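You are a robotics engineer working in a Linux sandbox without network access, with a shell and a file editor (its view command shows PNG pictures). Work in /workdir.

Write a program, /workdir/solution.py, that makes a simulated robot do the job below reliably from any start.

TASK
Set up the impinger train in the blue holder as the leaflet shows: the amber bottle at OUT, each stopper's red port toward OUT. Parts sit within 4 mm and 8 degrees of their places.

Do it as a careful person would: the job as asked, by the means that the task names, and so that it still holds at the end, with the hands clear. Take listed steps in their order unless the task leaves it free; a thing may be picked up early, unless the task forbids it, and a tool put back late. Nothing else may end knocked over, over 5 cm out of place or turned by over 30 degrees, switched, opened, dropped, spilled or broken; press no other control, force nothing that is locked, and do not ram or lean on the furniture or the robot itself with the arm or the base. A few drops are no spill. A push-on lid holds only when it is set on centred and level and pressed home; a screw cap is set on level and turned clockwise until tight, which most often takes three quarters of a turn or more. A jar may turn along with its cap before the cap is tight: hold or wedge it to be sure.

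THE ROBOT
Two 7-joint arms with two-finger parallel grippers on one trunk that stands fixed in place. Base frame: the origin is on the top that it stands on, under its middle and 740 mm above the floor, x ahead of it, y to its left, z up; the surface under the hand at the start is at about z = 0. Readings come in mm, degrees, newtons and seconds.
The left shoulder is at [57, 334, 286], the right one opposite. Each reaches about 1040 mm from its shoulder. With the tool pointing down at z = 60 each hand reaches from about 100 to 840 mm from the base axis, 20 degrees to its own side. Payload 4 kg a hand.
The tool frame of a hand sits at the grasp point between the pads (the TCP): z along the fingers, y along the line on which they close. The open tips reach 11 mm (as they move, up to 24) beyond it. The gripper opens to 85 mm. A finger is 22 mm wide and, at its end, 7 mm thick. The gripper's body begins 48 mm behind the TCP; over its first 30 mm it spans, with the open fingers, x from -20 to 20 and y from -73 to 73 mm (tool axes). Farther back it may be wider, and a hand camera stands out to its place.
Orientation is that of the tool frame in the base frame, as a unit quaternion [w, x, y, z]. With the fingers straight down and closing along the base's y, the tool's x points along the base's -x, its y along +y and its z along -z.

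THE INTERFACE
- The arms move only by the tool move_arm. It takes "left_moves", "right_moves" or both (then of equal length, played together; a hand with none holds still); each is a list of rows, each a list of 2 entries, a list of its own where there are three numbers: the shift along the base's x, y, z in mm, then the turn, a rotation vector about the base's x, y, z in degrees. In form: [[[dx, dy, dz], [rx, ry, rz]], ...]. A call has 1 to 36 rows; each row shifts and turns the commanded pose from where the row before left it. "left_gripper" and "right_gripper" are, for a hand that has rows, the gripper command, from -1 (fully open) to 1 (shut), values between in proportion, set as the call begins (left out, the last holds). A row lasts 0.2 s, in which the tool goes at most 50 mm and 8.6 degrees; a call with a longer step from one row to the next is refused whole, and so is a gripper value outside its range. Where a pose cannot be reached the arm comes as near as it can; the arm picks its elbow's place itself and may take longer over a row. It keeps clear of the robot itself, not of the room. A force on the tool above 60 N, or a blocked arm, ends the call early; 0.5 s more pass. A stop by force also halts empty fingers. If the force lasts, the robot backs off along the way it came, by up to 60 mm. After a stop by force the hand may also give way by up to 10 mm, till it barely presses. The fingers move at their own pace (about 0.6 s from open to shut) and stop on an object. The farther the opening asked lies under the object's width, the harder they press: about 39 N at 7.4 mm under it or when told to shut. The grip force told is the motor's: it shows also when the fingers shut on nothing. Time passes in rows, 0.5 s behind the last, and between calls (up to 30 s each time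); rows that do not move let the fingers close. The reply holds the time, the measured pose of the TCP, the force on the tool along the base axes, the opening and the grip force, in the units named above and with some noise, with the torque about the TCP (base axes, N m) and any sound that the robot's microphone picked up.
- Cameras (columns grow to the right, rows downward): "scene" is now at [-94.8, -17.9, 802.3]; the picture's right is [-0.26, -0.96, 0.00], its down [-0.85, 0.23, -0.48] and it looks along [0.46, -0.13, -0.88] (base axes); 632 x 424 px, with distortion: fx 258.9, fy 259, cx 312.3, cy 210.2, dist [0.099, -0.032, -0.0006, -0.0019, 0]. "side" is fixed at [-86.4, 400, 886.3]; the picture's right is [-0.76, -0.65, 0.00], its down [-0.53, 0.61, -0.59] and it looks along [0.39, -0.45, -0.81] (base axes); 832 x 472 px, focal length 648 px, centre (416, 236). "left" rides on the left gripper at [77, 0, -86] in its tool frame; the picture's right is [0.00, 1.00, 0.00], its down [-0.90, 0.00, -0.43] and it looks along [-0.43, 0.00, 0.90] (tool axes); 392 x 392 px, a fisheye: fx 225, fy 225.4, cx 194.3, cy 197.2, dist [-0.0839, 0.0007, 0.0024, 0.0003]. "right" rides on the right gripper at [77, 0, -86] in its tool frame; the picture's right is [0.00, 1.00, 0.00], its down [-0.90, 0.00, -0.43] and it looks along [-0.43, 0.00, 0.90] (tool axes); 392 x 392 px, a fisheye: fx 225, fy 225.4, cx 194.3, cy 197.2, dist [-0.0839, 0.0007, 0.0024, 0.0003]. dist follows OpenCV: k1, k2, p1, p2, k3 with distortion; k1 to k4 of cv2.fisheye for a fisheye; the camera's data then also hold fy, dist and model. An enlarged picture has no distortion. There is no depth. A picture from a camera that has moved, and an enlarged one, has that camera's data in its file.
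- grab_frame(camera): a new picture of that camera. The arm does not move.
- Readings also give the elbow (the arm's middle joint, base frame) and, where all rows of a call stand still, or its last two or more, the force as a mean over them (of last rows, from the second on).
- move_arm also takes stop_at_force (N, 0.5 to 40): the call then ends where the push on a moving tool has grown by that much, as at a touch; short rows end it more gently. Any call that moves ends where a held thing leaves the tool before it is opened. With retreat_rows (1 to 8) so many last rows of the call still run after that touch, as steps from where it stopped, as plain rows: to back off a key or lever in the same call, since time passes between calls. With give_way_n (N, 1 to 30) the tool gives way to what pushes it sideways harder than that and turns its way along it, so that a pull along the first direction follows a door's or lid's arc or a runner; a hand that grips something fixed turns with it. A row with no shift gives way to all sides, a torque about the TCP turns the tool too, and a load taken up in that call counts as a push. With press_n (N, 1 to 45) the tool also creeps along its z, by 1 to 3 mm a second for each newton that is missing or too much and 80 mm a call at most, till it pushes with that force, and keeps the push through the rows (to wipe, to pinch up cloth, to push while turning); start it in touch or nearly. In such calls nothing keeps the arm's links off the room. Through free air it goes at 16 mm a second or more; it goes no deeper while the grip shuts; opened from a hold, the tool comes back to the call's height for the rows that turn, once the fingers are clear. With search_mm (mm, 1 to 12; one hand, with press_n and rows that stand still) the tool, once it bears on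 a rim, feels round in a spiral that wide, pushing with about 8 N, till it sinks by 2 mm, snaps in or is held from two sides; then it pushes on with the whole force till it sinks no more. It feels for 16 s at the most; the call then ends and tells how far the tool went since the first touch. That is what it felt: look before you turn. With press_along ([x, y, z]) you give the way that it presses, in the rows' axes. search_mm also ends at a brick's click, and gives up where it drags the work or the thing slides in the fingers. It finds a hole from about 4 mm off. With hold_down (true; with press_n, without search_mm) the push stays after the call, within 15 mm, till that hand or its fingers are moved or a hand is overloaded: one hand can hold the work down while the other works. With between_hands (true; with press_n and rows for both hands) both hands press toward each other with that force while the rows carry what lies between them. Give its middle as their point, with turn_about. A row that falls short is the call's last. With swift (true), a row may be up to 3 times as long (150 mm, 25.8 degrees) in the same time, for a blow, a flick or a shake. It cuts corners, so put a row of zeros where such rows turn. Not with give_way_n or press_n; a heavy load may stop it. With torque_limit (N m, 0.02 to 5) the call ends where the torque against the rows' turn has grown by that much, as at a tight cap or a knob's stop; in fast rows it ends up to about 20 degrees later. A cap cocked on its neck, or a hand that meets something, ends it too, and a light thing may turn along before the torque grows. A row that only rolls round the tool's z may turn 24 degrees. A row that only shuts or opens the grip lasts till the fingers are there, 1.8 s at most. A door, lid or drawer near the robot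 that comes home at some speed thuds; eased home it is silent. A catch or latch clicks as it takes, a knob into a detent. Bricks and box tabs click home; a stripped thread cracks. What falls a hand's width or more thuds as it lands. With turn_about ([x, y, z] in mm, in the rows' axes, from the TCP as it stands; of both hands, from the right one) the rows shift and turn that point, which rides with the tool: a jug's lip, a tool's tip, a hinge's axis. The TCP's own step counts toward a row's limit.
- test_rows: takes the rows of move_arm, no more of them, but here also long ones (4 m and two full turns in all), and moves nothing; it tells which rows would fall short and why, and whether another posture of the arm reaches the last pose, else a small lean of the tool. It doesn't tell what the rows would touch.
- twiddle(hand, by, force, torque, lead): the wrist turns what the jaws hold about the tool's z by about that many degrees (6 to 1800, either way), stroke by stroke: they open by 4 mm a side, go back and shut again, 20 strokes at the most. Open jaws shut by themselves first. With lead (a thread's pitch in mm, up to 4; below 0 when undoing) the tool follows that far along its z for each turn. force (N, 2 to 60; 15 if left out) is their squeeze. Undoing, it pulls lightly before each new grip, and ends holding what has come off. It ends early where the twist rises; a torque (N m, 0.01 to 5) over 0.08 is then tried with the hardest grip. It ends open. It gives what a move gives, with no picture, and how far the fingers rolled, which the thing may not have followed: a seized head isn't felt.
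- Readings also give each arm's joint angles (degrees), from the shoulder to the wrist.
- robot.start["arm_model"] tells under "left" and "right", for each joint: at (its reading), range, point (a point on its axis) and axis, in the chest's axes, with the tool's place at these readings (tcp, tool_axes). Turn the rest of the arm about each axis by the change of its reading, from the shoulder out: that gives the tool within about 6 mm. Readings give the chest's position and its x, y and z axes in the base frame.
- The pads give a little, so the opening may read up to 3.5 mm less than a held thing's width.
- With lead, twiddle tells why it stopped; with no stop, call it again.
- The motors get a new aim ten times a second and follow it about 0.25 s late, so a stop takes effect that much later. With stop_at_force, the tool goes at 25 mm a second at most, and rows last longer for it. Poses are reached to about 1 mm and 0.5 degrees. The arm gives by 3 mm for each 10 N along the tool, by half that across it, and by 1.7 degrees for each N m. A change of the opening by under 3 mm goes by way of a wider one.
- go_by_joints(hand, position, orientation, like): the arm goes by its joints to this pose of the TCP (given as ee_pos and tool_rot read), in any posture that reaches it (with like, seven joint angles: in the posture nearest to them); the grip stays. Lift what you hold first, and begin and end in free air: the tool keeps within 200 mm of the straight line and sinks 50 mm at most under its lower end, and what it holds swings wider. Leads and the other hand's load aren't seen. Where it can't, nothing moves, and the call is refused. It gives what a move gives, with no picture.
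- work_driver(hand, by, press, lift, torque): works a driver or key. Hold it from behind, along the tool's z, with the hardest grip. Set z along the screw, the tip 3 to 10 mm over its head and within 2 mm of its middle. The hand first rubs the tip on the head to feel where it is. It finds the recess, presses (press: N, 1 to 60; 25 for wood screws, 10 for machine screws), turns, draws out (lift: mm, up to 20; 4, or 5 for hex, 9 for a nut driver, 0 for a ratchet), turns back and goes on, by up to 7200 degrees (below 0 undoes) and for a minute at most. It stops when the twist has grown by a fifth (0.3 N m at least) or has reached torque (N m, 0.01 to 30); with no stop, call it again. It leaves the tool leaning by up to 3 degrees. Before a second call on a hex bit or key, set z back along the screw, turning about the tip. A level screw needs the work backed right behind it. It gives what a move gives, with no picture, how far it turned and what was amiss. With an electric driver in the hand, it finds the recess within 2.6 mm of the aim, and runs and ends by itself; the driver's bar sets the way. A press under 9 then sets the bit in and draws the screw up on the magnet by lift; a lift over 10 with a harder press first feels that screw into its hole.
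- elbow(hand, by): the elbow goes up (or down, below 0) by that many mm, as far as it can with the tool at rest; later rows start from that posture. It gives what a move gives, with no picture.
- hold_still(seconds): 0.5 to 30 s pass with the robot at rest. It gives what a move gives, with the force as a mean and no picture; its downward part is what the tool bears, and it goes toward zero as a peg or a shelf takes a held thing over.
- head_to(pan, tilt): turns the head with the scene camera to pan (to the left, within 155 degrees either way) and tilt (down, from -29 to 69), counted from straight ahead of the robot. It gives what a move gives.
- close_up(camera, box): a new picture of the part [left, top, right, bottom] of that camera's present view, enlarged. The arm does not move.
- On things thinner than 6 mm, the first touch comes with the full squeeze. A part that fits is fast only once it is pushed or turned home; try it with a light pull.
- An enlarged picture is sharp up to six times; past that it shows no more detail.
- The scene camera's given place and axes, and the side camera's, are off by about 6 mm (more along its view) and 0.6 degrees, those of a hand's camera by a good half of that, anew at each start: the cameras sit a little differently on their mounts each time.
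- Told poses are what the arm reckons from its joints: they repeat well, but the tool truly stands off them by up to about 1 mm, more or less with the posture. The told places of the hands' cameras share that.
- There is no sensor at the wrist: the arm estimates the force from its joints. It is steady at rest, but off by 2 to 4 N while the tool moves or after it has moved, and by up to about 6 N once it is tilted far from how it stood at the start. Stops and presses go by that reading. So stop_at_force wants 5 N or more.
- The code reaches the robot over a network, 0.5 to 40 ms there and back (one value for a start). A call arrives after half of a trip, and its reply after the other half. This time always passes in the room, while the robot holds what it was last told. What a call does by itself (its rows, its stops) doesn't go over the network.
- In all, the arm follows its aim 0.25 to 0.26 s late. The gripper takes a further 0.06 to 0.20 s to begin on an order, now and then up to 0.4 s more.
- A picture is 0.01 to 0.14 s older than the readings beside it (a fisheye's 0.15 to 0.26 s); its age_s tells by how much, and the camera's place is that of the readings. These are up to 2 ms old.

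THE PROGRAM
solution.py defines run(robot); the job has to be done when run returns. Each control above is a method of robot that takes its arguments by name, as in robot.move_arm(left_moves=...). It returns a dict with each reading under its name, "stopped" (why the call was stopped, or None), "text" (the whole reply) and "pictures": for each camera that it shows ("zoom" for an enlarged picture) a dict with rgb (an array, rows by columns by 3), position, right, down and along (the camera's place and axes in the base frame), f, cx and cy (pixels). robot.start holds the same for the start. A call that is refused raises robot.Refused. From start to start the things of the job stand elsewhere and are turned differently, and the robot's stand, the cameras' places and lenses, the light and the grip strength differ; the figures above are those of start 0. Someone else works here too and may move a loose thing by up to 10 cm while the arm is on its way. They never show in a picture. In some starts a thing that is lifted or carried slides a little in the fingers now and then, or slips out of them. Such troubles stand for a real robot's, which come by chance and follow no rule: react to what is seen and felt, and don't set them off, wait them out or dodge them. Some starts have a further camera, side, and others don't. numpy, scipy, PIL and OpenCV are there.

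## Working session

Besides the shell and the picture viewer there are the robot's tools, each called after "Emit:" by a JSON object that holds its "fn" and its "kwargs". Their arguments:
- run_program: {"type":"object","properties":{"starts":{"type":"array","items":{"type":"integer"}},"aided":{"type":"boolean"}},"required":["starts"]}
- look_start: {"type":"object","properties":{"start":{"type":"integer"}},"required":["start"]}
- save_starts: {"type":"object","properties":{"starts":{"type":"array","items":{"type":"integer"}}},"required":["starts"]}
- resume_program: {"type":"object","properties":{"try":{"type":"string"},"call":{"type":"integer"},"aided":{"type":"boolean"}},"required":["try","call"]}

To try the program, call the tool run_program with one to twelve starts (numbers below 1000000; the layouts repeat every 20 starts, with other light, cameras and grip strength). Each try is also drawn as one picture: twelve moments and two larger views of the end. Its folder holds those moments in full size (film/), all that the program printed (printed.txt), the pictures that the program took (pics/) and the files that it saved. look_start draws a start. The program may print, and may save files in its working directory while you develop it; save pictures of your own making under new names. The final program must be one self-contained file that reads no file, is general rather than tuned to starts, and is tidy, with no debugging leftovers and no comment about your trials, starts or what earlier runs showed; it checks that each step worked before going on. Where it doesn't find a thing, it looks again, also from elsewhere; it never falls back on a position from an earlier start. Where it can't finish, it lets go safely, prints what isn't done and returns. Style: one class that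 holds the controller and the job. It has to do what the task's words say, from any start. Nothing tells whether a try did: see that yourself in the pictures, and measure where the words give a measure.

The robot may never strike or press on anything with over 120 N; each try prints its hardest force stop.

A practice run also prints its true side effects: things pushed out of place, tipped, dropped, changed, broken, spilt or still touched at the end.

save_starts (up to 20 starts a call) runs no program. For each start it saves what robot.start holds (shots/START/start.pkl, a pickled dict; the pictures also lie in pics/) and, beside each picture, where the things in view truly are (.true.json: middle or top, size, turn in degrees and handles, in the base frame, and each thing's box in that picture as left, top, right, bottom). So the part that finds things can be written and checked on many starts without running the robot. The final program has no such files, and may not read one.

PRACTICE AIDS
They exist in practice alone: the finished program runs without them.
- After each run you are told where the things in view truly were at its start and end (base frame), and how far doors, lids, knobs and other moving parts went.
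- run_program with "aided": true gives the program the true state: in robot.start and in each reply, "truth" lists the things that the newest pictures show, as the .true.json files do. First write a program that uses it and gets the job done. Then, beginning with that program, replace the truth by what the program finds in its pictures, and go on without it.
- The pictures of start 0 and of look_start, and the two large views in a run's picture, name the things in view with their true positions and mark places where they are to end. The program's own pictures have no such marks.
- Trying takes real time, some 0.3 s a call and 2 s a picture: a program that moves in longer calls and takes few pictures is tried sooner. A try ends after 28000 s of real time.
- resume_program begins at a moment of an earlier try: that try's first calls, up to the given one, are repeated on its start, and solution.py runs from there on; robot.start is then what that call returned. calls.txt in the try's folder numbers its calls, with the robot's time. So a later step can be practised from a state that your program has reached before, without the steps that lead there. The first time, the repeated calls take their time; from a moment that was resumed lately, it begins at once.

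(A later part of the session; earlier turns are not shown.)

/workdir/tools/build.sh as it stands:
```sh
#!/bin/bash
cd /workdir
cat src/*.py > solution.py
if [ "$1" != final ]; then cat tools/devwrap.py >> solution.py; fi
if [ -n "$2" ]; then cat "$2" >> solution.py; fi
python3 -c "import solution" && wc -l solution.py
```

```bash
cd /workdir && tools/build.sh && rm -f log.txt && (time python3 tools/t12.py 0 1 2 3 4 5 6 7 8 9 > tmp/p0.txt 2>&1 &  python3 tools/t12.py 10 11 12 13 14 15 16 17 18 19 > tmp/p1.txt 2>&1; wait); cat tmp/p0.txt tmp/p1.txt; rm -f log.txt
```

```text
1694 solution.py
0 12s bot:r37/0@-60 bot:r40/0@-60 bot:r43/0@-60 bot:l46/0@-75 sto:l37/0@-75 sto:l41/0@-60 sto:r50/0@-60 sto:r76/20@-60 tub:l48/0@-60 tub:l39/0@-60 tub:l39/0@-60 tub:r59/0@-60 ben:r39/0@-90 ben:r39/0@-90 ben:r39/0@-90 fil:r41/0@-60 ?
1 6s bot:r42/0@-60 bot:l59/0@-75 bot:r101/10@-45 bot:r50/10@-60 sto:r34/0@-75 sto:r51/0@-45 sto:r53/0@-60 sto:r63/10@-60 tub:r38/0@-60 tub:r45/0@-60 tub:r49/0@-60 tub:r44/0@-60 ben:r31/0@-90 ben:r31/0@-90 ben:r31/0@-90 fil:r148/10@-60 ?
2 7s bot:l45/0@-60 bot:r65/0@-60 bot:r86/10@-60 bot:l58/10@-75 sto:l32/0@-60 sto:l35/0@-60 sto:l40/0@-60 sto:r52/0@-60 tub:l42/0@-60 tub:l33/0@-60 tub:l34/0@-60 tub:l42/0@-60 ben:l38/0@-90 ben:l43/0@-90 ben:l86/0@-90 fil:r61/0@-60 ?
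3 9s bot:r50/10@-30 bot:r49/10@-60 bot:r132/30@-75 bot:r27/0@-60 sto:r48/0@-45 sto:r45/0@-60 sto:r36/0@-60 sto:r40/0@-60 tub:r44/0@-60 tub:r43/0@-60 tub:r34/0@-60 tub:r35/0@-60 ben:r33/0@-90 ben:r39/0@-90 ben:r61/12@-90 fil:r38/0@-60 ?
4 9s bot:l47/0@-60 bot:l58/10@-75 bot:l140/30@-75 bot:r69/0@-60 sto:l43/0@-60 sto:l39/0@-75 sto:l42/0@-60 sto:l43/0@-105 tub:l32/0@-60 tub:l33/0@-60 tub:l34/0@-60 tub:l42/0@-60 ben:l44/0@-90 ben:r61/0@-90 ben:r79/0@-90 fil:l48/0@-60 ?
5 9s bot:r32/0@-60 bot:r38/0@-60 bot:r96/10@-45 bot:l52/0@-75 sto:l43/0@-60 sto:l44/0@-75 sto:r54/0@-60 sto:r177/37@105 tub:r44/0@-60 tub:r44/0@-60 tub:r44/0@-60 tub:r54/0@-60 ben:r39/0@-90 ben:r154/32@-97 ben:l1068/1@90 SETDOWN [[ 408. -239.    3.] up [0.5 0.9 0.1] left 855 1s] fil:l46/0@-60 ?
6 9s bot:r37/0@-60 bot:r42/0@-60 bot:r42/0@-60 bot:r50/0@-60 sto:r36/0@-60 sto:r46/0@-60 sto:l53/0@-90 sto:r121/20@120 tub:l48/0@-60 tub:l39/0@-60 tub:l39/0@-60 tub:r59/0@-60 ben:r38/0@-90 ben:r40/0@-90 ben:r168/31@-82 fil:l52/0@-60 ?
7 11s bot:r37/0@-60 bot:r41/0@-60 bot:r111/20@-60 bot:r49/0@-60 sto:r39/0@-60 sto:r42/0@-60 sto:r45/0@-60 sto:r116/10@-105 tub:l48/0@-60 tub:l39/0@-60 tub:l39/0@-60 tub:r59/0@-60 ben:r43/0@-90 ben:l51/0@-90 ben:r174/36@-90 fil:r41/0@-60 ?
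8 8s bot:r42/0@-60 bot:r49/0@-60 bot:r137/20@-75 bot:r52/0@-60 sto:l43/0@-60 sto:l54/10@-135 sto:l65/10@-60 sto:l104/20@-165 tub:l32/0@-60 tub:l38/0@-60 tub:l51/10@-75 tub:l70/10@-75 ben:l37/0@-90 ben:l84/20@-90 ben:l87/0@-90 fil:l66/10@-75 ?
9 13s bot:l43/0@-60 bot:r60/0@-60 bot:r97/20@-60 bot:l40/0@-60 sto:l32/0@-60 sto:l34/0@-60 sto:l43/0@-45 sto:l65/10@-120 tub:l32/0@-60 tub:l33/0@-60 tub:l34/0@-60 tub:l42/0@-60 ben:l38/0@-90 ben:l39/0@-90 ben:r57/0@-90 fil:l45/0@-60 ?
10 12s bot:r41/0@-60 bot:r42/0@-60 bot:r93/20@-60 bot:l44/0@-75 sto:l40/0@-60 sto:l52/0@-150 sto:r60/0@-60 sto:r114/30@-75 tub:l48/0@-60 tub:l39/0@-60 tub:l39/0@-60 tub:r59/0@-60 ben:r38/0@-90 ben:r38/0@-90 ben:r39/0@-90 fil:r38/0@-60 ?
11 10s bot:r42/0@-60 bot:l44/0@-60 bot:r57/0@-60 bot:r50/0@-60 sto:r39/0@-45 sto:l47/0@-60 sto:l46/0@-150 sto:r77/10@90 tub:l45/0@-60 tub:l36/0@-60 tub:l41/0@-60 tub:l54/10@-60 ben:l39/0@-90 ben:l38/0@-90 ben:l41/0@-90 fil:l46/0@-60 ?
12 8s bot:l43/0@-60 bot:r61/0@-60 bot:l154/30@-75 bot:l75/20@-75 sto:l31/0@-60 sto:l32/0@-60 sto:l41/0@-60 sto:l67/10@-60 tub:l32/0@-60 tub:l33/0@-60 tub:l34/0@-60 tub:l42/0@-60 ben:l43/0@-90 ben:l44/0@-90 ben:r57/0@-90 fil:l44/0@-60 ?
13 14s bot:r40/0@-60 bot:r40/0@-60 bot:r44/0@-60 bot:r51/0@-60 sto:r45/0@-60 sto:l51/0@-60 sto:l44/0@-60 sto:r62/0@-60 tub:l48/0@-60 tub:l39/0@-60 tub:l39/0@-60 tub:r59/0@-60 ben:r37/0@-90 ben:r42/0@-90 ben:r108/0@-90 fil:l145/0@-60 ?
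14 11s bot:r42/0@-60 bot:r42/0@-60 bot:l48/0@-75 bot:l51/10@-75 sto:l37/0@-90 sto:l37/0@-75 sto:r65/0@-60 sto:r74/10@-15 tub:l44/0@-60 tub:l47/0@-60 tub:l60/10@-75 tub:r79/0@-60 ben:r56/10@-90 ben:l98/16@-92 ben:l118/16@-88 fil:l42/0@-60 ?
15 11s bot:l42/0@-60 bot:l38/0@-60 bot:r107/10@-60 bot:r51/0@-60 sto:l44/0@-60 sto:l70/10@-60 sto:l102/20@-30 sto:r831/53@-105 SETDOWN [[425. 230.   0.] up [0. 0. 1.] left 44 2s] tub:l45/0@-60 tub:l36/0@-60 tub:l41/0@-60 tub:l54/10@-60 ben:l37/0@-90 ben:r51/0@-90 ben:l177/24@-90 fil:l40/0@-60 ?
16 17s bot:r41/0@-60 bot:r41/0@-60 bot:r54/10@-60 bot:l49/0@-75 sto:r47/0@-60 sto:r50/0@15 sto:l57/0@-105 sto:l304/37@60 tub:l38/0@-60 tub:l39/0@-60 tub:l39/0@-60 tub:r59/0@-60 ben:r39/0@-90 ben:r40/0@-90 ben:l54/0@-90 fil:l46/0@-60 ?
17 15s bot:r41/0@-60 bot:r43/0@-60 bot:r45/0@-60 bot:l44/0@-75 sto:l38/0@-75 sto:l48/0@-165 sto:r49/0@-60 sto:l108/10@-15 tub:l36/0@-60 tub:l37/0@-60 tub:l43/0@-60 tub:l55/10@-75 ben:l36/0@-90 ben:l42/0@-90 ben:l45/0@-90 fil:l44/0@-60 ?
18 11s bot:r41/0@-60 bot:r42/0@-60 bot:r110/20@-45 bot:l41/0@-75 sto:l37/0@-60 sto:l37/0@-120 sto:r90/20@-60 sto:r193/37@120 tub:l44/0@-60 tub:l47/0@-60 tub:l60/10@-75 tub:r79/0@-60 ben:r39/0@-90 ben:r38/0@-90 ben:r40/0@-90 fil:r152/0@-60 ?
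19 9s bot:l45/0@-60 bot:r55/0@-60 bot:r95/20@-75 bot:r46/0@-60 sto:r44/0@-60 sto:l46/0@-90 sto:l42/0@-60 sto:l146/20@-150 tub:l35/0@-60 tub:l36/0@-60 tub:l41/0@-60 tub:l54/10@-60 ben:r49/0@-90 ben:r43/0@-90 ben:r583/0@-0 fil:r204/45@-15 ?
real	1m35.077s
user	1m26.861s
sys	0m3.492s
```

```bash
cd /workdir && cp -r src src_v6 && tools/build.sh && rm -f log.txt
```

```text
1694 solution.py
```

Emit:
{"fn": "run_program", "kwargs": {"starts": [68,69,70,71,72,73,74,75,76,77,78,79], "aided": true}}

```text
start 68: the program ran to its end; ended at 844 s after 366 calls; force stops 0; side effects: none; picture: runs/013_start68/film.png
truly, at the start (base frame, mm): clear impinger bottle middle [186.0, 49.0, 50.0], turned 56.0 degrees; impinger stopper middle [310.0, 227.0, 20.0], turned 57.0 degrees; dip tube middle [235.0, 410.0, 64.0], turned 90.0 degrees; clear impinger bottle middle [163.0, 323.0, 50.0], turned 77.0 degrees; impinger stopper middle [478.0, 343.0, 20.0], turned -173.0 degrees; dip tube middle [275.0, 410.0, 64.0], turned 90.0 degrees; clear impinger bottle middle [213.0, 224.0, 50.0], turned -13.0 degrees; impinger stopper middle [302.0, -316.0, 20.0], turned -159.0 degrees; dip tube middle [315.0, 410.0, 64.0], turned 90.0 degrees; amber impinger bottle middle [230.0, 321.0, 50.0], turned -103.0 degrees; impinger stopper middle [221.0, -400.0, 20.0], turned 149.0 degrees; dip tube middle [355.0, 410.0, 64.0], turned 90.0 degrees; glass bend middle [116.0, -43.0, 20.0], turned -42.0 degrees; glass bend middle [192.0, -341.0, 20.0], turned 176.0 degrees; glass bend middle [385.0, -41.0, 20.0], turned -38.0 degrees; inlet filter middle [183.0, -271.0, 23.0], turned 18.0 degrees
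truly, at the end (base frame, mm): clear impinger bottle middle [265.0, 133.0, 56.0], turned 176.0 degrees; impinger stopper middle [265.0, 71.0, 114.0], turned -90.0 degrees; dip tube middle [265.0, -44.0, 76.0], turned -29.0 degrees; clear impinger bottle middle [265.0, 9.0, 56.0], turned 2.0 degrees; impinger stopper middle [264.0, 134.0, 114.0], turned -91.0 degrees; dip tube middle [265.0, 18.0, 76.0], turned -29.0 degrees; clear impinger bottle middle [266.0, 71.0, 56.0], turned 106.0 degrees; impinger stopper middle [265.0, 10.0, 114.0], turned -91.0 degrees; dip tube middle [266.0, 80.0, 76.0], turned 14.0 degrees; amber impinger bottle middle [265.0, -53.0, 56.0], turned -13.0 degrees; impinger stopper middle [265.0, -53.0, 114.0], turned -90.0 degrees; dip tube middle [265.0, 142.0, 76.0], turned 0.0 degrees; glass bend middle [265.0, -21.0, 142.0], turned -89.0 degrees; glass bend middle [265.0, 41.0, 142.0], turned 90.0 degrees; glass bend middle [265.0, 102.0, 142.0], turned -88.0 degrees; inlet filter middle [265.0, 141.0, 145.0], turned -87.0 degrees
[36] the train is set up

start 69: the program ran to its end; ended at 850 s after 368 calls; force stops 0; side effects: none; picture: runs/013_start69/film.png
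truly, at the start (base frame, mm): clear impinger bottle middle [194.0, 182.0, 50.0], turned 46.0 degrees; impinger stopper middle [459.0, 124.0, 20.0], turned 169.0 degrees; dip tube middle [285.0, 460.0, 64.0], turned 90.0 degrees; clear impinger bottle middle [115.0, 218.0, 50.0], turned -117.0 degrees; impinger stopper middle [424.0, 352.0, 20.0], turned -133.0 degrees; dip tube middle [325.0, 460.0, 64.0], turned 90.0 degrees; clear impinger bottle middle [372.0, 194.0, 50.0], turned 55.0 degrees; impinger stopper middle [141.0, -219.0, 20.0], turned 90.0 degrees; dip tube middle [365.0, 460.0, 64.0], turned 90.0 degrees; amber impinger bottle middle [415.0, 274.0, 50.0], turned -59.0 degrees; impinger stopper middle [330.0, -266.0, 20.0], turned 105.0 degrees; dip tube middle [405.0, 460.0, 64.0], turned 90.0 degrees; glass bend middle [484.0, -210.0, 20.0], turned -88.0 degrees; glass bend middle [456.0, 19.0, 20.0], turned 34.0 degrees; glass bend middle [448.0, -57.0, 20.0], turned 168.0 degrees; inlet filter middle [387.0, 32.0, 23.0], turned 39.0 degrees
truly, at the end (base frame, mm): clear impinger bottle middle [316.0, 120.0, 56.0], turned 166.0 degrees; impinger stopper middle [316.0, 120.0, 114.0], turned -89.0 degrees; dip tube middle [315.0, 6.0, 76.0], turned -1.0 degrees; clear impinger bottle middle [315.0, 59.0, 56.0], turned -118.0 degrees; impinger stopper middle [315.0, 183.0, 114.0], turned -92.0 degrees; dip tube middle [315.0, 191.0, 76.0], turned -1.0 degrees; clear impinger bottle middle [315.0, 184.0, 56.0], turned 164.0 degrees; impinger stopper middle [315.0, -3.0, 114.0], turned -89.0 degrees; dip tube middle [316.0, 67.0, 76.0], turned 2.0 degrees; amber impinger bottle middle [315.0, -3.0, 56.0], turned -175.0 degrees; impinger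 stopper middle [316.0, 59.0, 114.0], turned -89.0 degrees; dip tube middle [316.0, 129.0, 76.0], turned -1.0 degrees; glass bend middle [316.0, 28.0, 142.0], turned -91.0 degrees; glass bend middle [315.0, 153.0, 142.0], turned 92.0 degrees; glass bend middle [316.0, 90.0, 142.0], turned 91.0 degrees; inlet filter middle [315.0, 191.0, 145.0], turned 0.0 degrees
[12] the glass bend slid in the fingers
[36] the train is set up

start 70: the program ran to its end; ended at 833 s after 366 calls; force stops 0; side effects: none; picture: runs/013_start70/film.png
truly, at the start (base frame, mm): clear impinger bottle middle [115.0, -15.0, 50.0], turned -28.0 degrees; impinger stopper middle [447.0, 89.0, 20.0], turned -1.0 degrees; dip tube middle [285.0, 260.0, 64.0], turned 90.0 degrees; clear impinger bottle middle [211.0, 172.0, 50.0], turned 106.0 degrees; impinger stopper middle [571.0, 156.0, 20.0], turned -52.0 degrees; dip tube middle [325.0, 260.0, 64.0], turned 90.0 degrees; clear impinger bottle middle [430.0, -19.0, 50.0], turned 39.0 degrees; impinger stopper middle [179.0, -453.0, 20.0], turned -14.0 degrees; dip tube middle [365.0, 260.0, 64.0], turned 90.0 degrees; amber impinger bottle middle [250.0, 68.0, 50.0], turned 88.0 degrees; impinger stopper middle [302.0, -513.0, 20.0], turned -164.0 degrees; dip tube middle [405.0, 260.0, 64.0], turned 90.0 degrees; glass bend middle [441.0, -252.0, 20.0], turned 47.0 degrees; glass bend middle [431.0, -392.0, 20.0], turned 130.0 degrees; glass bend middle [451.0, -117.0, 20.0], turned 46.0 degrees; inlet filter middle [384.0, -93.0, 23.0], turned -91.0 degrees
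truly, at the end (base frame, mm): clear impinger bottle middle [315.0, -141.0, 56.0], turned -73.0 degrees; impinger stopper middle [315.0, -18.0, 114.0], turned -90.0 degrees; dip tube middle [315.0, -132.0, 76.0], turned 0.0 degrees; clear impinger bottle middle [316.0, -79.0, 56.0], turned -134.0 degrees; impinger stopper middle [316.0, -79.0, 114.0], turned -88.0 degrees; dip tube middle [316.0, -70.0, 76.0], turned 0.0 degrees; clear impinger bottle middle [315.0, -17.0, 56.0], turned 83.0 degrees; impinger stopper middle [316.0, -203.0, 114.0], turned -86.0 degrees; dip tube middle [316.0, -9.0, 76.0], turned -2.0 degrees; amber impinger bottle middle [316.0, -203.0, 56.0], turned -166.0 degrees; impinger stopper middle [315.0, -141.0, 114.0], turned -89.0 degrees; dip tube middle [315.0, -194.0, 76.0], turned -1.0 degrees; glass bend middle [315.0, -171.0, 142.0], turned 91.0 degrees; glass bend middle [316.0, -110.0, 142.0], turned 89.0 degrees; glass bend middle [316.0, -48.0, 142.0], turned 91.0 degrees; inlet filter middle [316.0, -9.0, 145.0], turned -136.0 degrees
[36] the train is set up

start 71: the program ran to its end; ended at 850 s after 367 calls; force stops 0; side effects: none; picture: runs/013_start71/film.png
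truly, at the start (base frame, mm): clear impinger bottle middle [205.0, 51.0, 50.0], turned 69.0 degrees; impinger stopper middle [425.0, 69.0, 20.0], turned 49.0 degrees; dip tube middle [285.0, 360.0, 64.0], turned 90.0 degrees; clear impinger bottle middle [251.0, 194.0, 50.0], turned 38.0 degrees; impinger stopper middle [504.0, 214.0, 20.0], turned -170.0 degrees; dip tube middle [325.0, 360.0, 64.0], turned 90.0 degrees; clear impinger bottle middle [394.0, 157.0, 50.0], turned 41.0 degrees; impinger stopper middle [318.0, -377.0, 20.0], turned 153.0 degrees; dip tube middle [365.0, 360.0, 64.0], turned 90.0 degrees; amber impinger bottle middle [302.0, 268.0, 50.0], turned 17.0 degrees; impinger stopper middle [405.0, -354.0, 20.0], turned 173.0 degrees; dip tube middle [405.0, 360.0, 64.0], turned 90.0 degrees; glass bend middle [136.0, -134.0, 20.0], turned 138.0 degrees; glass bend middle [229.0, -106.0, 20.0], turned 163.0 degrees; glass bend middle [149.0, -202.0, 20.0], turned 104.0 degrees; inlet filter middle [455.0, -191.0, 23.0], turned 86.0 degrees
truly, at the end (base frame, mm): clear impinger bottle middle [315.0, 83.0, 56.0], turned -171.0 degrees; impinger stopper middle [315.0, 82.0, 114.0], turned -91.0 degrees; dip tube middle [314.0, 30.0, 76.0], turned 0.0 degrees; clear impinger bottle middle [315.0, -41.0, 56.0], turned -6.0 degrees; impinger stopper middle [314.0, 22.0, 114.0], turned -90.0 degrees; dip tube middle [315.0, -94.0, 76.0], turned 0.0 degrees; clear impinger bottle middle [315.0, 21.0, 56.0], turned 146.0 degrees; impinger stopper middle [315.0, -103.0, 114.0], turned -90.0 degrees; dip tube middle [315.0, 91.0, 76.0], turned -1.0 degrees; amber impinger bottle middle [315.0, -103.0, 56.0], turned -44.0 degrees; impinger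 stopper middle [315.0, -41.0, 114.0], turned -89.0 degrees; dip tube middle [315.0, -32.0, 76.0], turned 0.0 degrees; glass bend middle [315.0, -9.0, 142.0], turned 91.0 degrees; glass bend middle [314.0, 51.0, 142.0], turned -90.0 degrees; glass bend middle [315.0, -71.0, 142.0], turned 91.0 degrees; inlet filter middle [315.0, 91.0, 145.0], turned -174.0 degrees
[14] the glass bend slid in the fingers
[36] the train is set up

start 72: the program ran to its end; ended at 793 s after 360 calls; force stops 0; side effects: none; picture: runs/013_start72/film.png
truly, at the start (base frame, mm): clear impinger bottle middle [174.0, 218.0, 50.0], turned 30.0 degrees; impinger stopper middle [447.0, 230.0, 20.0], turned -40.0 degrees; dip tube middle [285.0, 460.0, 64.0], turned 90.0 degrees; clear impinger bottle middle [115.0, 263.0, 50.0], turned 86.0 degrees; impinger stopper middle [417.0, 327.0, 20.0], turned -94.0 degrees; dip tube middle [325.0, 460.0, 64.0], turned 90.0 degrees; clear impinger bottle middle [368.0, 204.0, 50.0], turned -159.0 degrees; impinger stopper middle [364.0, -312.0, 20.0], turned -105.0 degrees; dip tube middle [365.0, 460.0, 64.0], turned 90.0 degrees; amber impinger bottle middle [251.0, 344.0, 50.0], turned 63.0 degrees; impinger stopper middle [242.0, -266.0, 20.0], turned -2.0 degrees; dip tube middle [405.0, 460.0, 64.0], turned 90.0 degrees; glass bend middle [180.0, 104.0, 20.0], turned 68.0 degrees; glass bend middle [362.0, -216.0, 20.0], turned 15.0 degrees; glass bend middle [447.0, -224.0, 20.0], turned -43.0 degrees; inlet filter middle [410.0, 116.0, 23.0], turned 118.0 degrees
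truly, at the end (base frame, mm): clear impinger bottle middle [315.0, 121.0, 56.0], turned 150.0 degrees; impinger stopper middle [315.0, 120.0, 114.0], turned -90.0 degrees; dip tube middle [315.0, 7.0, 76.0], turned -179.0 degrees; clear impinger bottle middle [315.0, 59.0, 56.0], turned 58.0 degrees; impinger stopper middle [315.0, 183.0, 114.0], turned -89.0 degrees; dip tube middle [316.0, 191.0, 76.0], turned 2.0 degrees; clear impinger bottle middle [315.0, 184.0, 56.0], turned -173.0 degrees; impinger stopper middle [315.0, -2.0, 114.0], turned -90.0 degrees; dip tube middle [316.0, 129.0, 76.0], turned -1.0 degrees; amber impinger bottle middle [314.0, -2.0, 56.0], turned -12.0 degrees; impinger stopper middle [316.0, 59.0, 114.0], turned -90.0 degrees; dip tube middle [316.0, 67.0, 76.0], turned 1.0 degrees; glass bend middle [316.0, 28.0, 142.0], turned -92.0 degrees; glass bend middle [316.0, 152.0, 142.0], turned 90.0 degrees; glass bend middle [316.0, 89.0, 142.0], turned -88.0 degrees; inlet filter middle [316.0, 191.0, 145.0], turned 163.0 degrees
[36] the train is set up

start 73: the program ran to its end; ended at 833 s after 363 calls; force stops 0; side effects: none; picture: runs/013_start73/film.png
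truly, at the start (base frame, mm): clear impinger bottle middle [188.0, 92.0, 50.0], turned -92.0 degrees; impinger stopper middle [469.0, 82.0, 20.0], turned 145.0 degrees; dip tube middle [285.0, 260.0, 64.0], turned 90.0 degrees; clear impinger bottle middle [383.0, 146.0, 50.0], turned 112.0 degrees; impinger stopper middle [527.0, 216.0, 20.0], turned -166.0 degrees; dip tube middle [325.0, 260.0, 64.0], turned 90.0 degrees; clear impinger bottle middle [413.0, -25.0, 50.0], turned 97.0 degrees; impinger stopper middle [171.0, -219.0, 20.0], turned -140.0 degrees; dip tube middle [365.0, 260.0, 64.0], turned 90.0 degrees; amber impinger bottle middle [252.0, 164.0, 50.0], turned 164.0 degrees; impinger stopper middle [300.0, -505.0, 20.0], turned -86.0 degrees; dip tube middle [405.0, 260.0, 64.0], turned 90.0 degrees; glass bend middle [389.0, -199.0, 20.0], turned 121.0 degrees; glass bend middle [385.0, 43.0, 20.0], turned -170.0 degrees; glass bend middle [370.0, -99.0, 20.0], turned 131.0 degrees; inlet filter middle [271.0, -134.0, 23.0], turned -145.0 degrees
truly, at the end (base frame, mm): clear impinger bottle middle [316.0, -141.0, 56.0], turned -152.0 degrees; impinger stopper middle [315.0, -17.0, 114.0], turned -89.0 degrees; dip tube middle [317.0, -195.0, 76.0], turned -180.0 degrees; clear impinger bottle middle [315.0, -16.0, 56.0], turned -143.0 degrees; impinger stopper middle [315.0, -79.0, 114.0], turned -91.0 degrees; dip tube middle [315.0, -133.0, 76.0], turned 0.0 degrees; clear impinger bottle middle [315.0, -79.0, 56.0], turned 158.0 degrees; impinger stopper middle [315.0, -141.0, 114.0], turned -90.0 degrees; dip tube middle [316.0, -70.0, 76.0], turned -1.0 degrees; amber impinger bottle middle [316.0, -204.0, 56.0], turned -76.0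 degrees; impinger stopper middle [316.0, -204.0, 114.0], turned -90.0 degrees; dip tube middle [315.0, -8.0, 76.0], turned 0.0 degrees; glass bend middle [315.0, -110.0, 142.0], turned 90.0 degrees; glass bend middle [316.0, -48.0, 142.0], turned -89.0 degrees; glass bend middle [316.0, -171.0, 142.0], turned 92.0 degrees; inlet filter middle [315.0, -8.0, 145.0], turned 109.0 degrees
[36] the train is set up

start 74: the program ran to its end; ended at 711 s after 374 calls; force stops 0; side effects: none; picture: runs/013_start74/film.png
truly, at the start (base frame, mm): clear impinger bottle middle [133.0, -74.0, 50.0], turned -112.0 degrees; impinger stopper middle [343.0, -21.0, 20.0], turned 55.0 degrees; dip tube middle [235.0, 310.0, 64.0], turned 90.0 degrees; clear impinger bottle middle [123.0, 149.0, 50.0], turned 37.0 degrees; impinger stopper middle [431.0, 131.0, 20.0], turned -140.0 degrees; dip tube middle [275.0, 310.0, 64.0], turned 90.0 degrees; clear impinger bottle middle [296.0, 84.0, 50.0], turned -167.0 degrees; impinger stopper middle [226.0, -493.0, 20.0], turned -133.0 degrees; dip tube middle [315.0, 310.0, 64.0], turned 90.0 degrees; amber impinger bottle middle [289.0, 211.0, 50.0], turned -125.0 degrees; impinger stopper middle [310.0, -488.0, 20.0], turned -166.0 degrees; dip tube middle [355.0, 310.0, 64.0], turned 90.0 degrees; glass bend middle [68.0, -108.0, 20.0], turned -101.0 degrees; glass bend middle [177.0, -380.0, 20.0], turned 82.0 degrees; glass bend middle [315.0, -421.0, 20.0], turned 9.0 degrees; inlet filter middle [327.0, -182.0, 23.0], turned -43.0 degrees
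truly, at the end (base frame, mm): clear impinger bottle middle [265.0, -29.0, 56.0], turned -112.0 degrees; impinger stopper middle [265.0, -29.0, 114.0], turned -91.0 degrees; dip tube middle [266.0, -144.0, 76.0], turned 0.0 degrees; clear impinger bottle middle [265.0, -91.0, 56.0], turned 162.0 degrees; impinger stopper middle [265.0, 33.0, 114.0], turned -90.0 degrees; dip tube middle [265.0, -83.0, 76.0], turned 0.0 degrees; clear impinger bottle middle [265.0, 33.0, 56.0], turned -46.0 degrees; impinger stopper middle [265.0, -153.0, 114.0], turned -90.0 degrees; dip tube middle [265.0, -20.0, 76.0], turned 1.0 degrees; amber impinger bottle middle [265.0, -153.0, 56.0], turned -140.0 degrees; impinger stopper middle [265.0, -91.0, 114.0], turned -90.0 degrees; dip tube middle [266.0, 41.0, 76.0], turned 0.0 degrees; glass bend middle [68.0, -108.0, 20.0], turned -101.0 degrees; glass bend middle [179.0, -380.0, 20.0], turned 84.0 degrees; glass bend middle [265.0, 2.0, 142.0], turned -90.0 degrees; inlet filter middle [327.0, -182.0, 23.0], turned -43.0 degrees
[13] the arm cannot get up
[13] the arm cannot get up
[13] the arm cannot get up
[13] the arm cannot get up
[13] the arm cannot get up
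[13] the arm cannot get up
[13] the arm cannot get up
[13] the arm cannot get up
[13] the arm cannot get up
[13] the arm cannot get up
[13] the arm cannot get up
[13] the arm cannot get up
[13] not done: glass bend, glass bend, inlet filter, hose barb

start 75: the program ran to its end; ended at 899 s after 382 calls; force stops 0; side effects: none; picture: runs/013_start75/film.png
truly, at the start (base frame, mm): clear impinger bottle middle [217.0, 88.0, 50.0], turned -111.0 degrees; impinger stopper middle [370.0, 119.0, 20.0], turned 170.0 degrees; dip tube middle [285.0, 360.0, 64.0], turned 90.0 degrees; clear impinger bottle middle [47.0, 207.0, 50.0], turned 3.0 degrees; impinger stopper middle [512.0, 144.0, 20.0], turned 10.0 degrees; dip tube middle [325.0, 360.0, 64.0], turned 90.0 degrees; clear impinger bottle middle [364.0, 201.0, 50.0], turned 16.0 degrees; impinger stopper middle [207.0, -432.0, 20.0], turned 8.0 degrees; dip tube middle [365.0, 360.0, 64.0], turned 90.0 degrees; amber impinger bottle middle [264.0, 304.0, 50.0], turned -85.0 degrees; impinger stopper middle [274.0, -356.0, 20.0], turned 36.0 degrees; dip tube middle [405.0, 360.0, 64.0], turned 90.0 degrees; glass bend middle [442.0, -381.0, 20.0], turned 90.0 degrees; glass bend middle [385.0, 44.0, 20.0], turned -156.0 degrees; glass bend middle [157.0, -333.0, 20.0], turned 95.0 degrees; inlet filter middle [252.0, -149.0, 23.0], turned -147.0 degrees
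truly, at the end (base frame, mm): clear impinger bottle middle [315.0, 21.0, 56.0], turned -6.0 degrees; impinger stopper middle [315.0, 83.0, 114.0], turned -91.0 degrees; dip tube middle [316.0, -95.0, 76.0], turned 0.0 degrees; clear impinger bottle middle [315.0, -41.0, 56.0], turned 63.0 degrees; impinger stopper middle [316.0, 20.0, 114.0], turned -91.0 degrees; dip tube middle [316.0, -33.0, 76.0], turned -2.0 degrees; clear impinger bottle middle [315.0, 83.0, 56.0], turned 121.0 degrees; impinger stopper middle [316.0, -103.0, 114.0], turned -91.0 degrees; dip tube middle [315.0, 91.0, 76.0], turned -23.0 degrees; amber impinger bottle middle [316.0, -103.0, 56.0], turned 170.0 degrees; impinger stopper middle [316.0, -42.0, 114.0], turned -90.0 degrees; dip tube middle [316.0, 29.0, 76.0], turned 0.0 degrees; glass bend middle [316.0, -10.0, 142.0], turned 91.0 degrees; glass bend middle [316.0, 52.0, 142.0], turned 91.0 degrees; glass bend middle [316.0, -73.0, 142.0], turned 91.0 degrees; inlet filter middle [315.0, 91.0, 145.0], turned -42.0 degrees
[7] the stopper is not where it was
[36] the train is set up

start 76: the program ran to its end; ended at 1010 s after 448 calls; force stops 0; side effects: none; picture: runs/013_start76/film.png
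truly, at the start (base frame, mm): clear impinger bottle middle [140.0, -20.0, 50.0], turned 166.0 degrees; impinger stopper middle [506.0, 103.0, 20.0], turned 56.0 degrees; dip tube middle [285.0, 260.0, 64.0], turned 90.0 degrees; clear impinger bottle middle [143.0, 140.0, 50.0], turned 96.0 degrees; impinger stopper middle [598.0, 116.0, 20.0], turned -58.0 degrees; dip tube middle [325.0, 260.0, 64.0], turned 90.0 degrees; clear impinger bottle middle [399.0, 10.0, 50.0], turned -88.0 degrees; impinger stopper middle [200.0, -253.0, 20.0], turned 81.0 degrees; dip tube middle [365.0, 260.0, 64.0], turned 90.0 degrees; amber impinger bottle middle [281.0, 139.0, 50.0], turned -3.0 degrees; impinger stopper middle [413.0, -223.0, 20.0], turned -44.0 degrees; dip tube middle [405.0, 260.0, 64.0], turned 90.0 degrees; glass bend middle [243.0, -186.0, 20.0], turned 39.0 degrees; glass bend middle [437.0, -108.0, 20.0], turned -16.0 degrees; glass bend middle [340.0, -458.0, 20.0], turned -167.0 degrees; inlet filter middle [386.0, -166.0, 23.0], turned -159.0 degrees
truly, at the end (base frame, mm): clear impinger bottle middle [316.0, -142.0, 56.0], turned 76.0 degrees; impinger stopper middle [316.0, -17.0, 114.0], turned -90.0 degrees; dip tube middle [316.0, -194.0, 76.0], turned -45.0 degrees; clear impinger bottle middle [315.0, -79.0, 56.0], turned -141.0 degrees; impinger stopper middle [315.0, -79.0, 114.0], turned -91.0 degrees; dip tube middle [315.0, -70.0, 76.0], turned 3.0 degrees; clear impinger bottle middle [315.0, -17.0, 56.0], turned 33.0 degrees; impinger stopper middle [316.0, -203.0, 114.0], turned -91.0 degrees; dip tube middle [316.0, -9.0, 76.0], turned 1.0 degrees; amber impinger bottle middle [316.0, -203.0, 56.0], turned 102.0 degrees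; impinger stopper middle [316.0, -142.0, 114.0], turned -91.0 degrees; dip tube middle [316.0, -133.0, 76.0], turned 1.0 degrees; glass bend middle [316.0, -172.0, 142.0], turned 91.0 degrees; glass bend middle [315.0, -111.0, 142.0], turned -88.0 degrees; glass bend middle [315.0, -48.0, 142.0], turned -92.0 degrees; inlet filter middle [316.0, -9.0, 145.0], turned 156.0 degrees
[56] the hose barb left the fingers
[5] the stopper is not where it was
[16] the fingers cannot get at the hose barb
[16] the fingers cannot get at the hose barb
[16] the fingers cannot get at the hose barb
[36] the train is set up

start 77: the program ran to its end; ended at 810 s after 372 calls; force stops 0; side effects: none; picture: runs/013_start77/film.png
truly, at the start (base frame, mm): clear impinger bottle middle [170.0, 83.0, 50.0], turned -22.0 degrees; impinger stopper middle [393.0, 52.0, 20.0], turned 93.0 degrees; dip tube middle [285.0, 310.0, 64.0], turned 90.0 degrees; clear impinger bottle middle [143.0, 165.0, 50.0], turned 101.0 degrees; impinger stopper middle [444.0, 256.0, 20.0], turned 159.0 degrees; dip tube middle [325.0, 310.0, 64.0], turned 90.0 degrees; clear impinger bottle middle [458.0, 52.0, 50.0], turned 99.0 degrees; impinger stopper middle [193.0, -383.0, 20.0], turned -23.0 degrees; dip tube middle [365.0, 310.0, 64.0], turned 90.0 degrees; amber impinger bottle middle [361.0, 160.0, 50.0], turned 40.0 degrees; impinger stopper middle [460.0, -430.0, 20.0], turned -12.0 degrees; dip tube middle [405.0, 310.0, 64.0], turned 90.0 degrees; glass bend middle [443.0, -18.0, 20.0], turned -10.0 degrees; glass bend middle [409.0, -180.0, 20.0], turned 169.0 degrees; glass bend middle [238.0, 6.0, 20.0], turned 80.0 degrees; inlet filter middle [425.0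, -110.0, 23.0], turned 57.0 degrees
truly, at the end (base frame, mm): clear impinger bottle middle [315.0, -29.0, 56.0], turned 98.0 degrees; impinger stopper middle [316.0, 33.0, 114.0], turned -89.0 degrees; dip tube middle [316.0, -145.0, 76.0], turned 1.0 degrees; clear impinger bottle middle [315.0, -91.0, 56.0], turned -137.0 degrees; impinger stopper middle [316.0, -29.0, 114.0], turned -88.0 degrees; dip tube middle [315.0, -82.0, 76.0], turned -26.0 degrees; clear impinger bottle middle [315.0, 33.0, 56.0], turned 84.0 degrees; impinger stopper middle [316.0, -154.0, 114.0], turned -92.0 degrees; dip tube middle [316.0, 41.0, 76.0], turned 0.0 degrees; amber impinger bottle middle [315.0, -153.0, 56.0], turned 96.0 degrees; impinger stopper middle [315.0, -91.0, 114.0], turned -91.0 degrees; dip tube middle [316.0, -20.0, 76.0], turned 2.0 degrees; glass bend middle [316.0, 2.0, 142.0], turned -90.0 degrees; glass bend middle [315.0, -59.0, 142.0], turned 89.0 degrees; glass bend middle [316.0, -121.0, 142.0], turned 91.0 degrees; inlet filter middle [316.0, 41.0, 145.0], turned 117.0 degrees
[12] the glass bend slid in the fingers
[36] the train is set up

start 78: the program ran to its end; ended at 798 s after 365 calls; force stops 0; side effects: none; picture: runs/013_start78/film.png
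truly, at the start (base frame, mm): clear impinger bottle middle [98.0, -44.0, 50.0], turned -20.0 degrees; impinger stopper middle [401.0, 35.0, 20.0], turned -89.0 degrees; dip tube middle [235.0, 310.0, 64.0], turned 90.0 degrees; clear impinger bottle middle [100.0, 131.0, 50.0], turned 13.0 degrees; impinger stopper middle [418.0, 273.0, 20.0], turned 46.0 degrees; dip tube middle [275.0, 310.0, 64.0], turned 90.0 degrees; clear impinger bottle middle [336.0, 90.0, 50.0], turned -162.0 degrees; impinger stopper middle [25.0, -249.0, 20.0], turned -74.0 degrees; dip tube middle [315.0, 310.0, 64.0], turned 90.0 degrees; amber impinger bottle middle [338.0, 195.0, 50.0], turned -61.0 degrees; impinger stopper middle [272.0, -407.0, 20.0], turned -4.0 degrees; dip tube middle [355.0, 310.0, 64.0], turned 90.0 degrees; glass bend middle [414.0, -82.0, 20.0], turned -38.0 degrees; glass bend middle [301.0, -526.0, 20.0], turned -53.0 degrees; glass bend middle [366.0, -154.0, 20.0], turned -137.0 degrees; inlet filter middle [309.0, -40.0, 23.0], turned -82.0 degrees
truly, at the end (base frame, mm): clear impinger bottle middle [265.0, -29.0, 56.0], turned -63.0 degrees; impinger stopper middle [266.0, 33.0, 114.0], turned -92.0 degrees; dip tube middle [265.0, -144.0, 76.0], turned 0.0 degrees; clear impinger bottle middle [265.0, -91.0, 56.0], turned 133.0 degrees; impinger stopper middle [266.0, -29.0, 114.0], turned -90.0 degrees; dip tube middle [266.0, -82.0, 76.0], turned 2.0 degrees; clear impinger bottle middle [265.0, 33.0, 56.0], turned -43.0 degrees; impinger stopper middle [265.0, -152.0, 114.0], turned -91.0 degrees; dip tube middle [266.0, -20.0, 76.0], turned 0.0 degrees; amber impinger bottle middle [265.0, -153.0, 56.0], turned 29.0 degrees; impinger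 stopper middle [266.0, -91.0, 114.0], turned -90.0 degrees; dip tube middle [266.0, 42.0, 76.0], turned 0.0 degrees; glass bend middle [265.0, -122.0, 142.0], turned -90.0 degrees; glass bend middle [266.0, -60.0, 142.0], turned -91.0 degrees; glass bend middle [266.0, 3.0, 142.0], turned 91.0 degrees; inlet filter middle [266.0, 42.0, 145.0], turned -157.0 degrees
[36] the train is set up

start 79: the program ran to its end; ended at 881 s after 392 calls; force stops 0; side effects: none; picture: runs/013_start79/film.png
truly, at the start (base frame, mm): clear impinger bottle middle [117.0, -3.0, 50.0], turned -88.0 degrees; impinger stopper middle [433.0, -55.0, 20.0], turned -116.0 degrees; dip tube middle [285.0, 360.0, 64.0], turned 90.0 degrees; clear impinger bottle middle [125.0, 174.0, 50.0], turned -134.0 degrees; impinger stopper middle [455.0, 244.0, 20.0], turned 130.0 degrees; dip tube middle [325.0, 360.0, 64.0], turned 90.0 degrees; clear impinger bottle middle [409.0, 148.0, 50.0], turned -168.0 degrees; impinger stopper middle [160.0, -321.0, 20.0], turned 77.0 degrees; dip tube middle [365.0, 360.0, 64.0], turned 90.0 degrees; amber impinger bottle middle [282.0, 178.0, 50.0], turned 147.0 degrees; impinger stopper middle [199.0, -255.0, 20.0], turned -164.0 degrees; dip tube middle [405.0, 360.0, 64.0], turned 90.0 degrees; glass bend middle [380.0, -330.0, 20.0], turned 6.0 degrees; glass bend middle [363.0, -109.0, 20.0], turned 72.0 degrees; glass bend middle [482.0, -389.0, 20.0], turned -132.0 degrees; inlet filter middle [414.0, -179.0, 11.0], turned 90.0 degrees
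truly, at the end (base frame, mm): clear impinger bottle middle [316.0, -42.0, 56.0], turned -163.0 degrees; impinger stopper middle [316.0, 83.0, 114.0], turned -89.0 degrees; dip tube middle [316.0, -95.0, 76.0], turned -24.0 degrees; clear impinger bottle middle [315.0, 21.0, 56.0], turned -15.0 degrees; impinger stopper middle [315.0, 21.0, 114.0], turned -92.0 degrees; dip tube middle [316.0, -33.0, 76.0], turned -23.0 degrees; clear impinger bottle middle [315.0, 83.0, 56.0], turned -64.0 degrees; impinger stopper middle [316.0, -104.0, 114.0], turned -91.0 degrees; dip tube middle [316.0, 91.0, 76.0], turned 0.0 degrees; amber impinger bottle middle [315.0, -103.0, 56.0], turned -93.0 degrees; impinger stopper middle [316.0, -41.0, 114.0], turned -91.0 degrees; dip tube middle [316.0, 30.0, 76.0], turned 0.0 degrees; glass bend middle [316.0, 51.0, 142.0], turned -90.0 degrees; glass bend middle [316.0, -73.0, 142.0], turned -90.0 degrees; glass bend middle [316.0, -10.0, 142.0], turned -88.0 degrees; inlet filter middle [317.0, 91.0, 145.0], turned -122.0 degrees
[36] the train is set up
```

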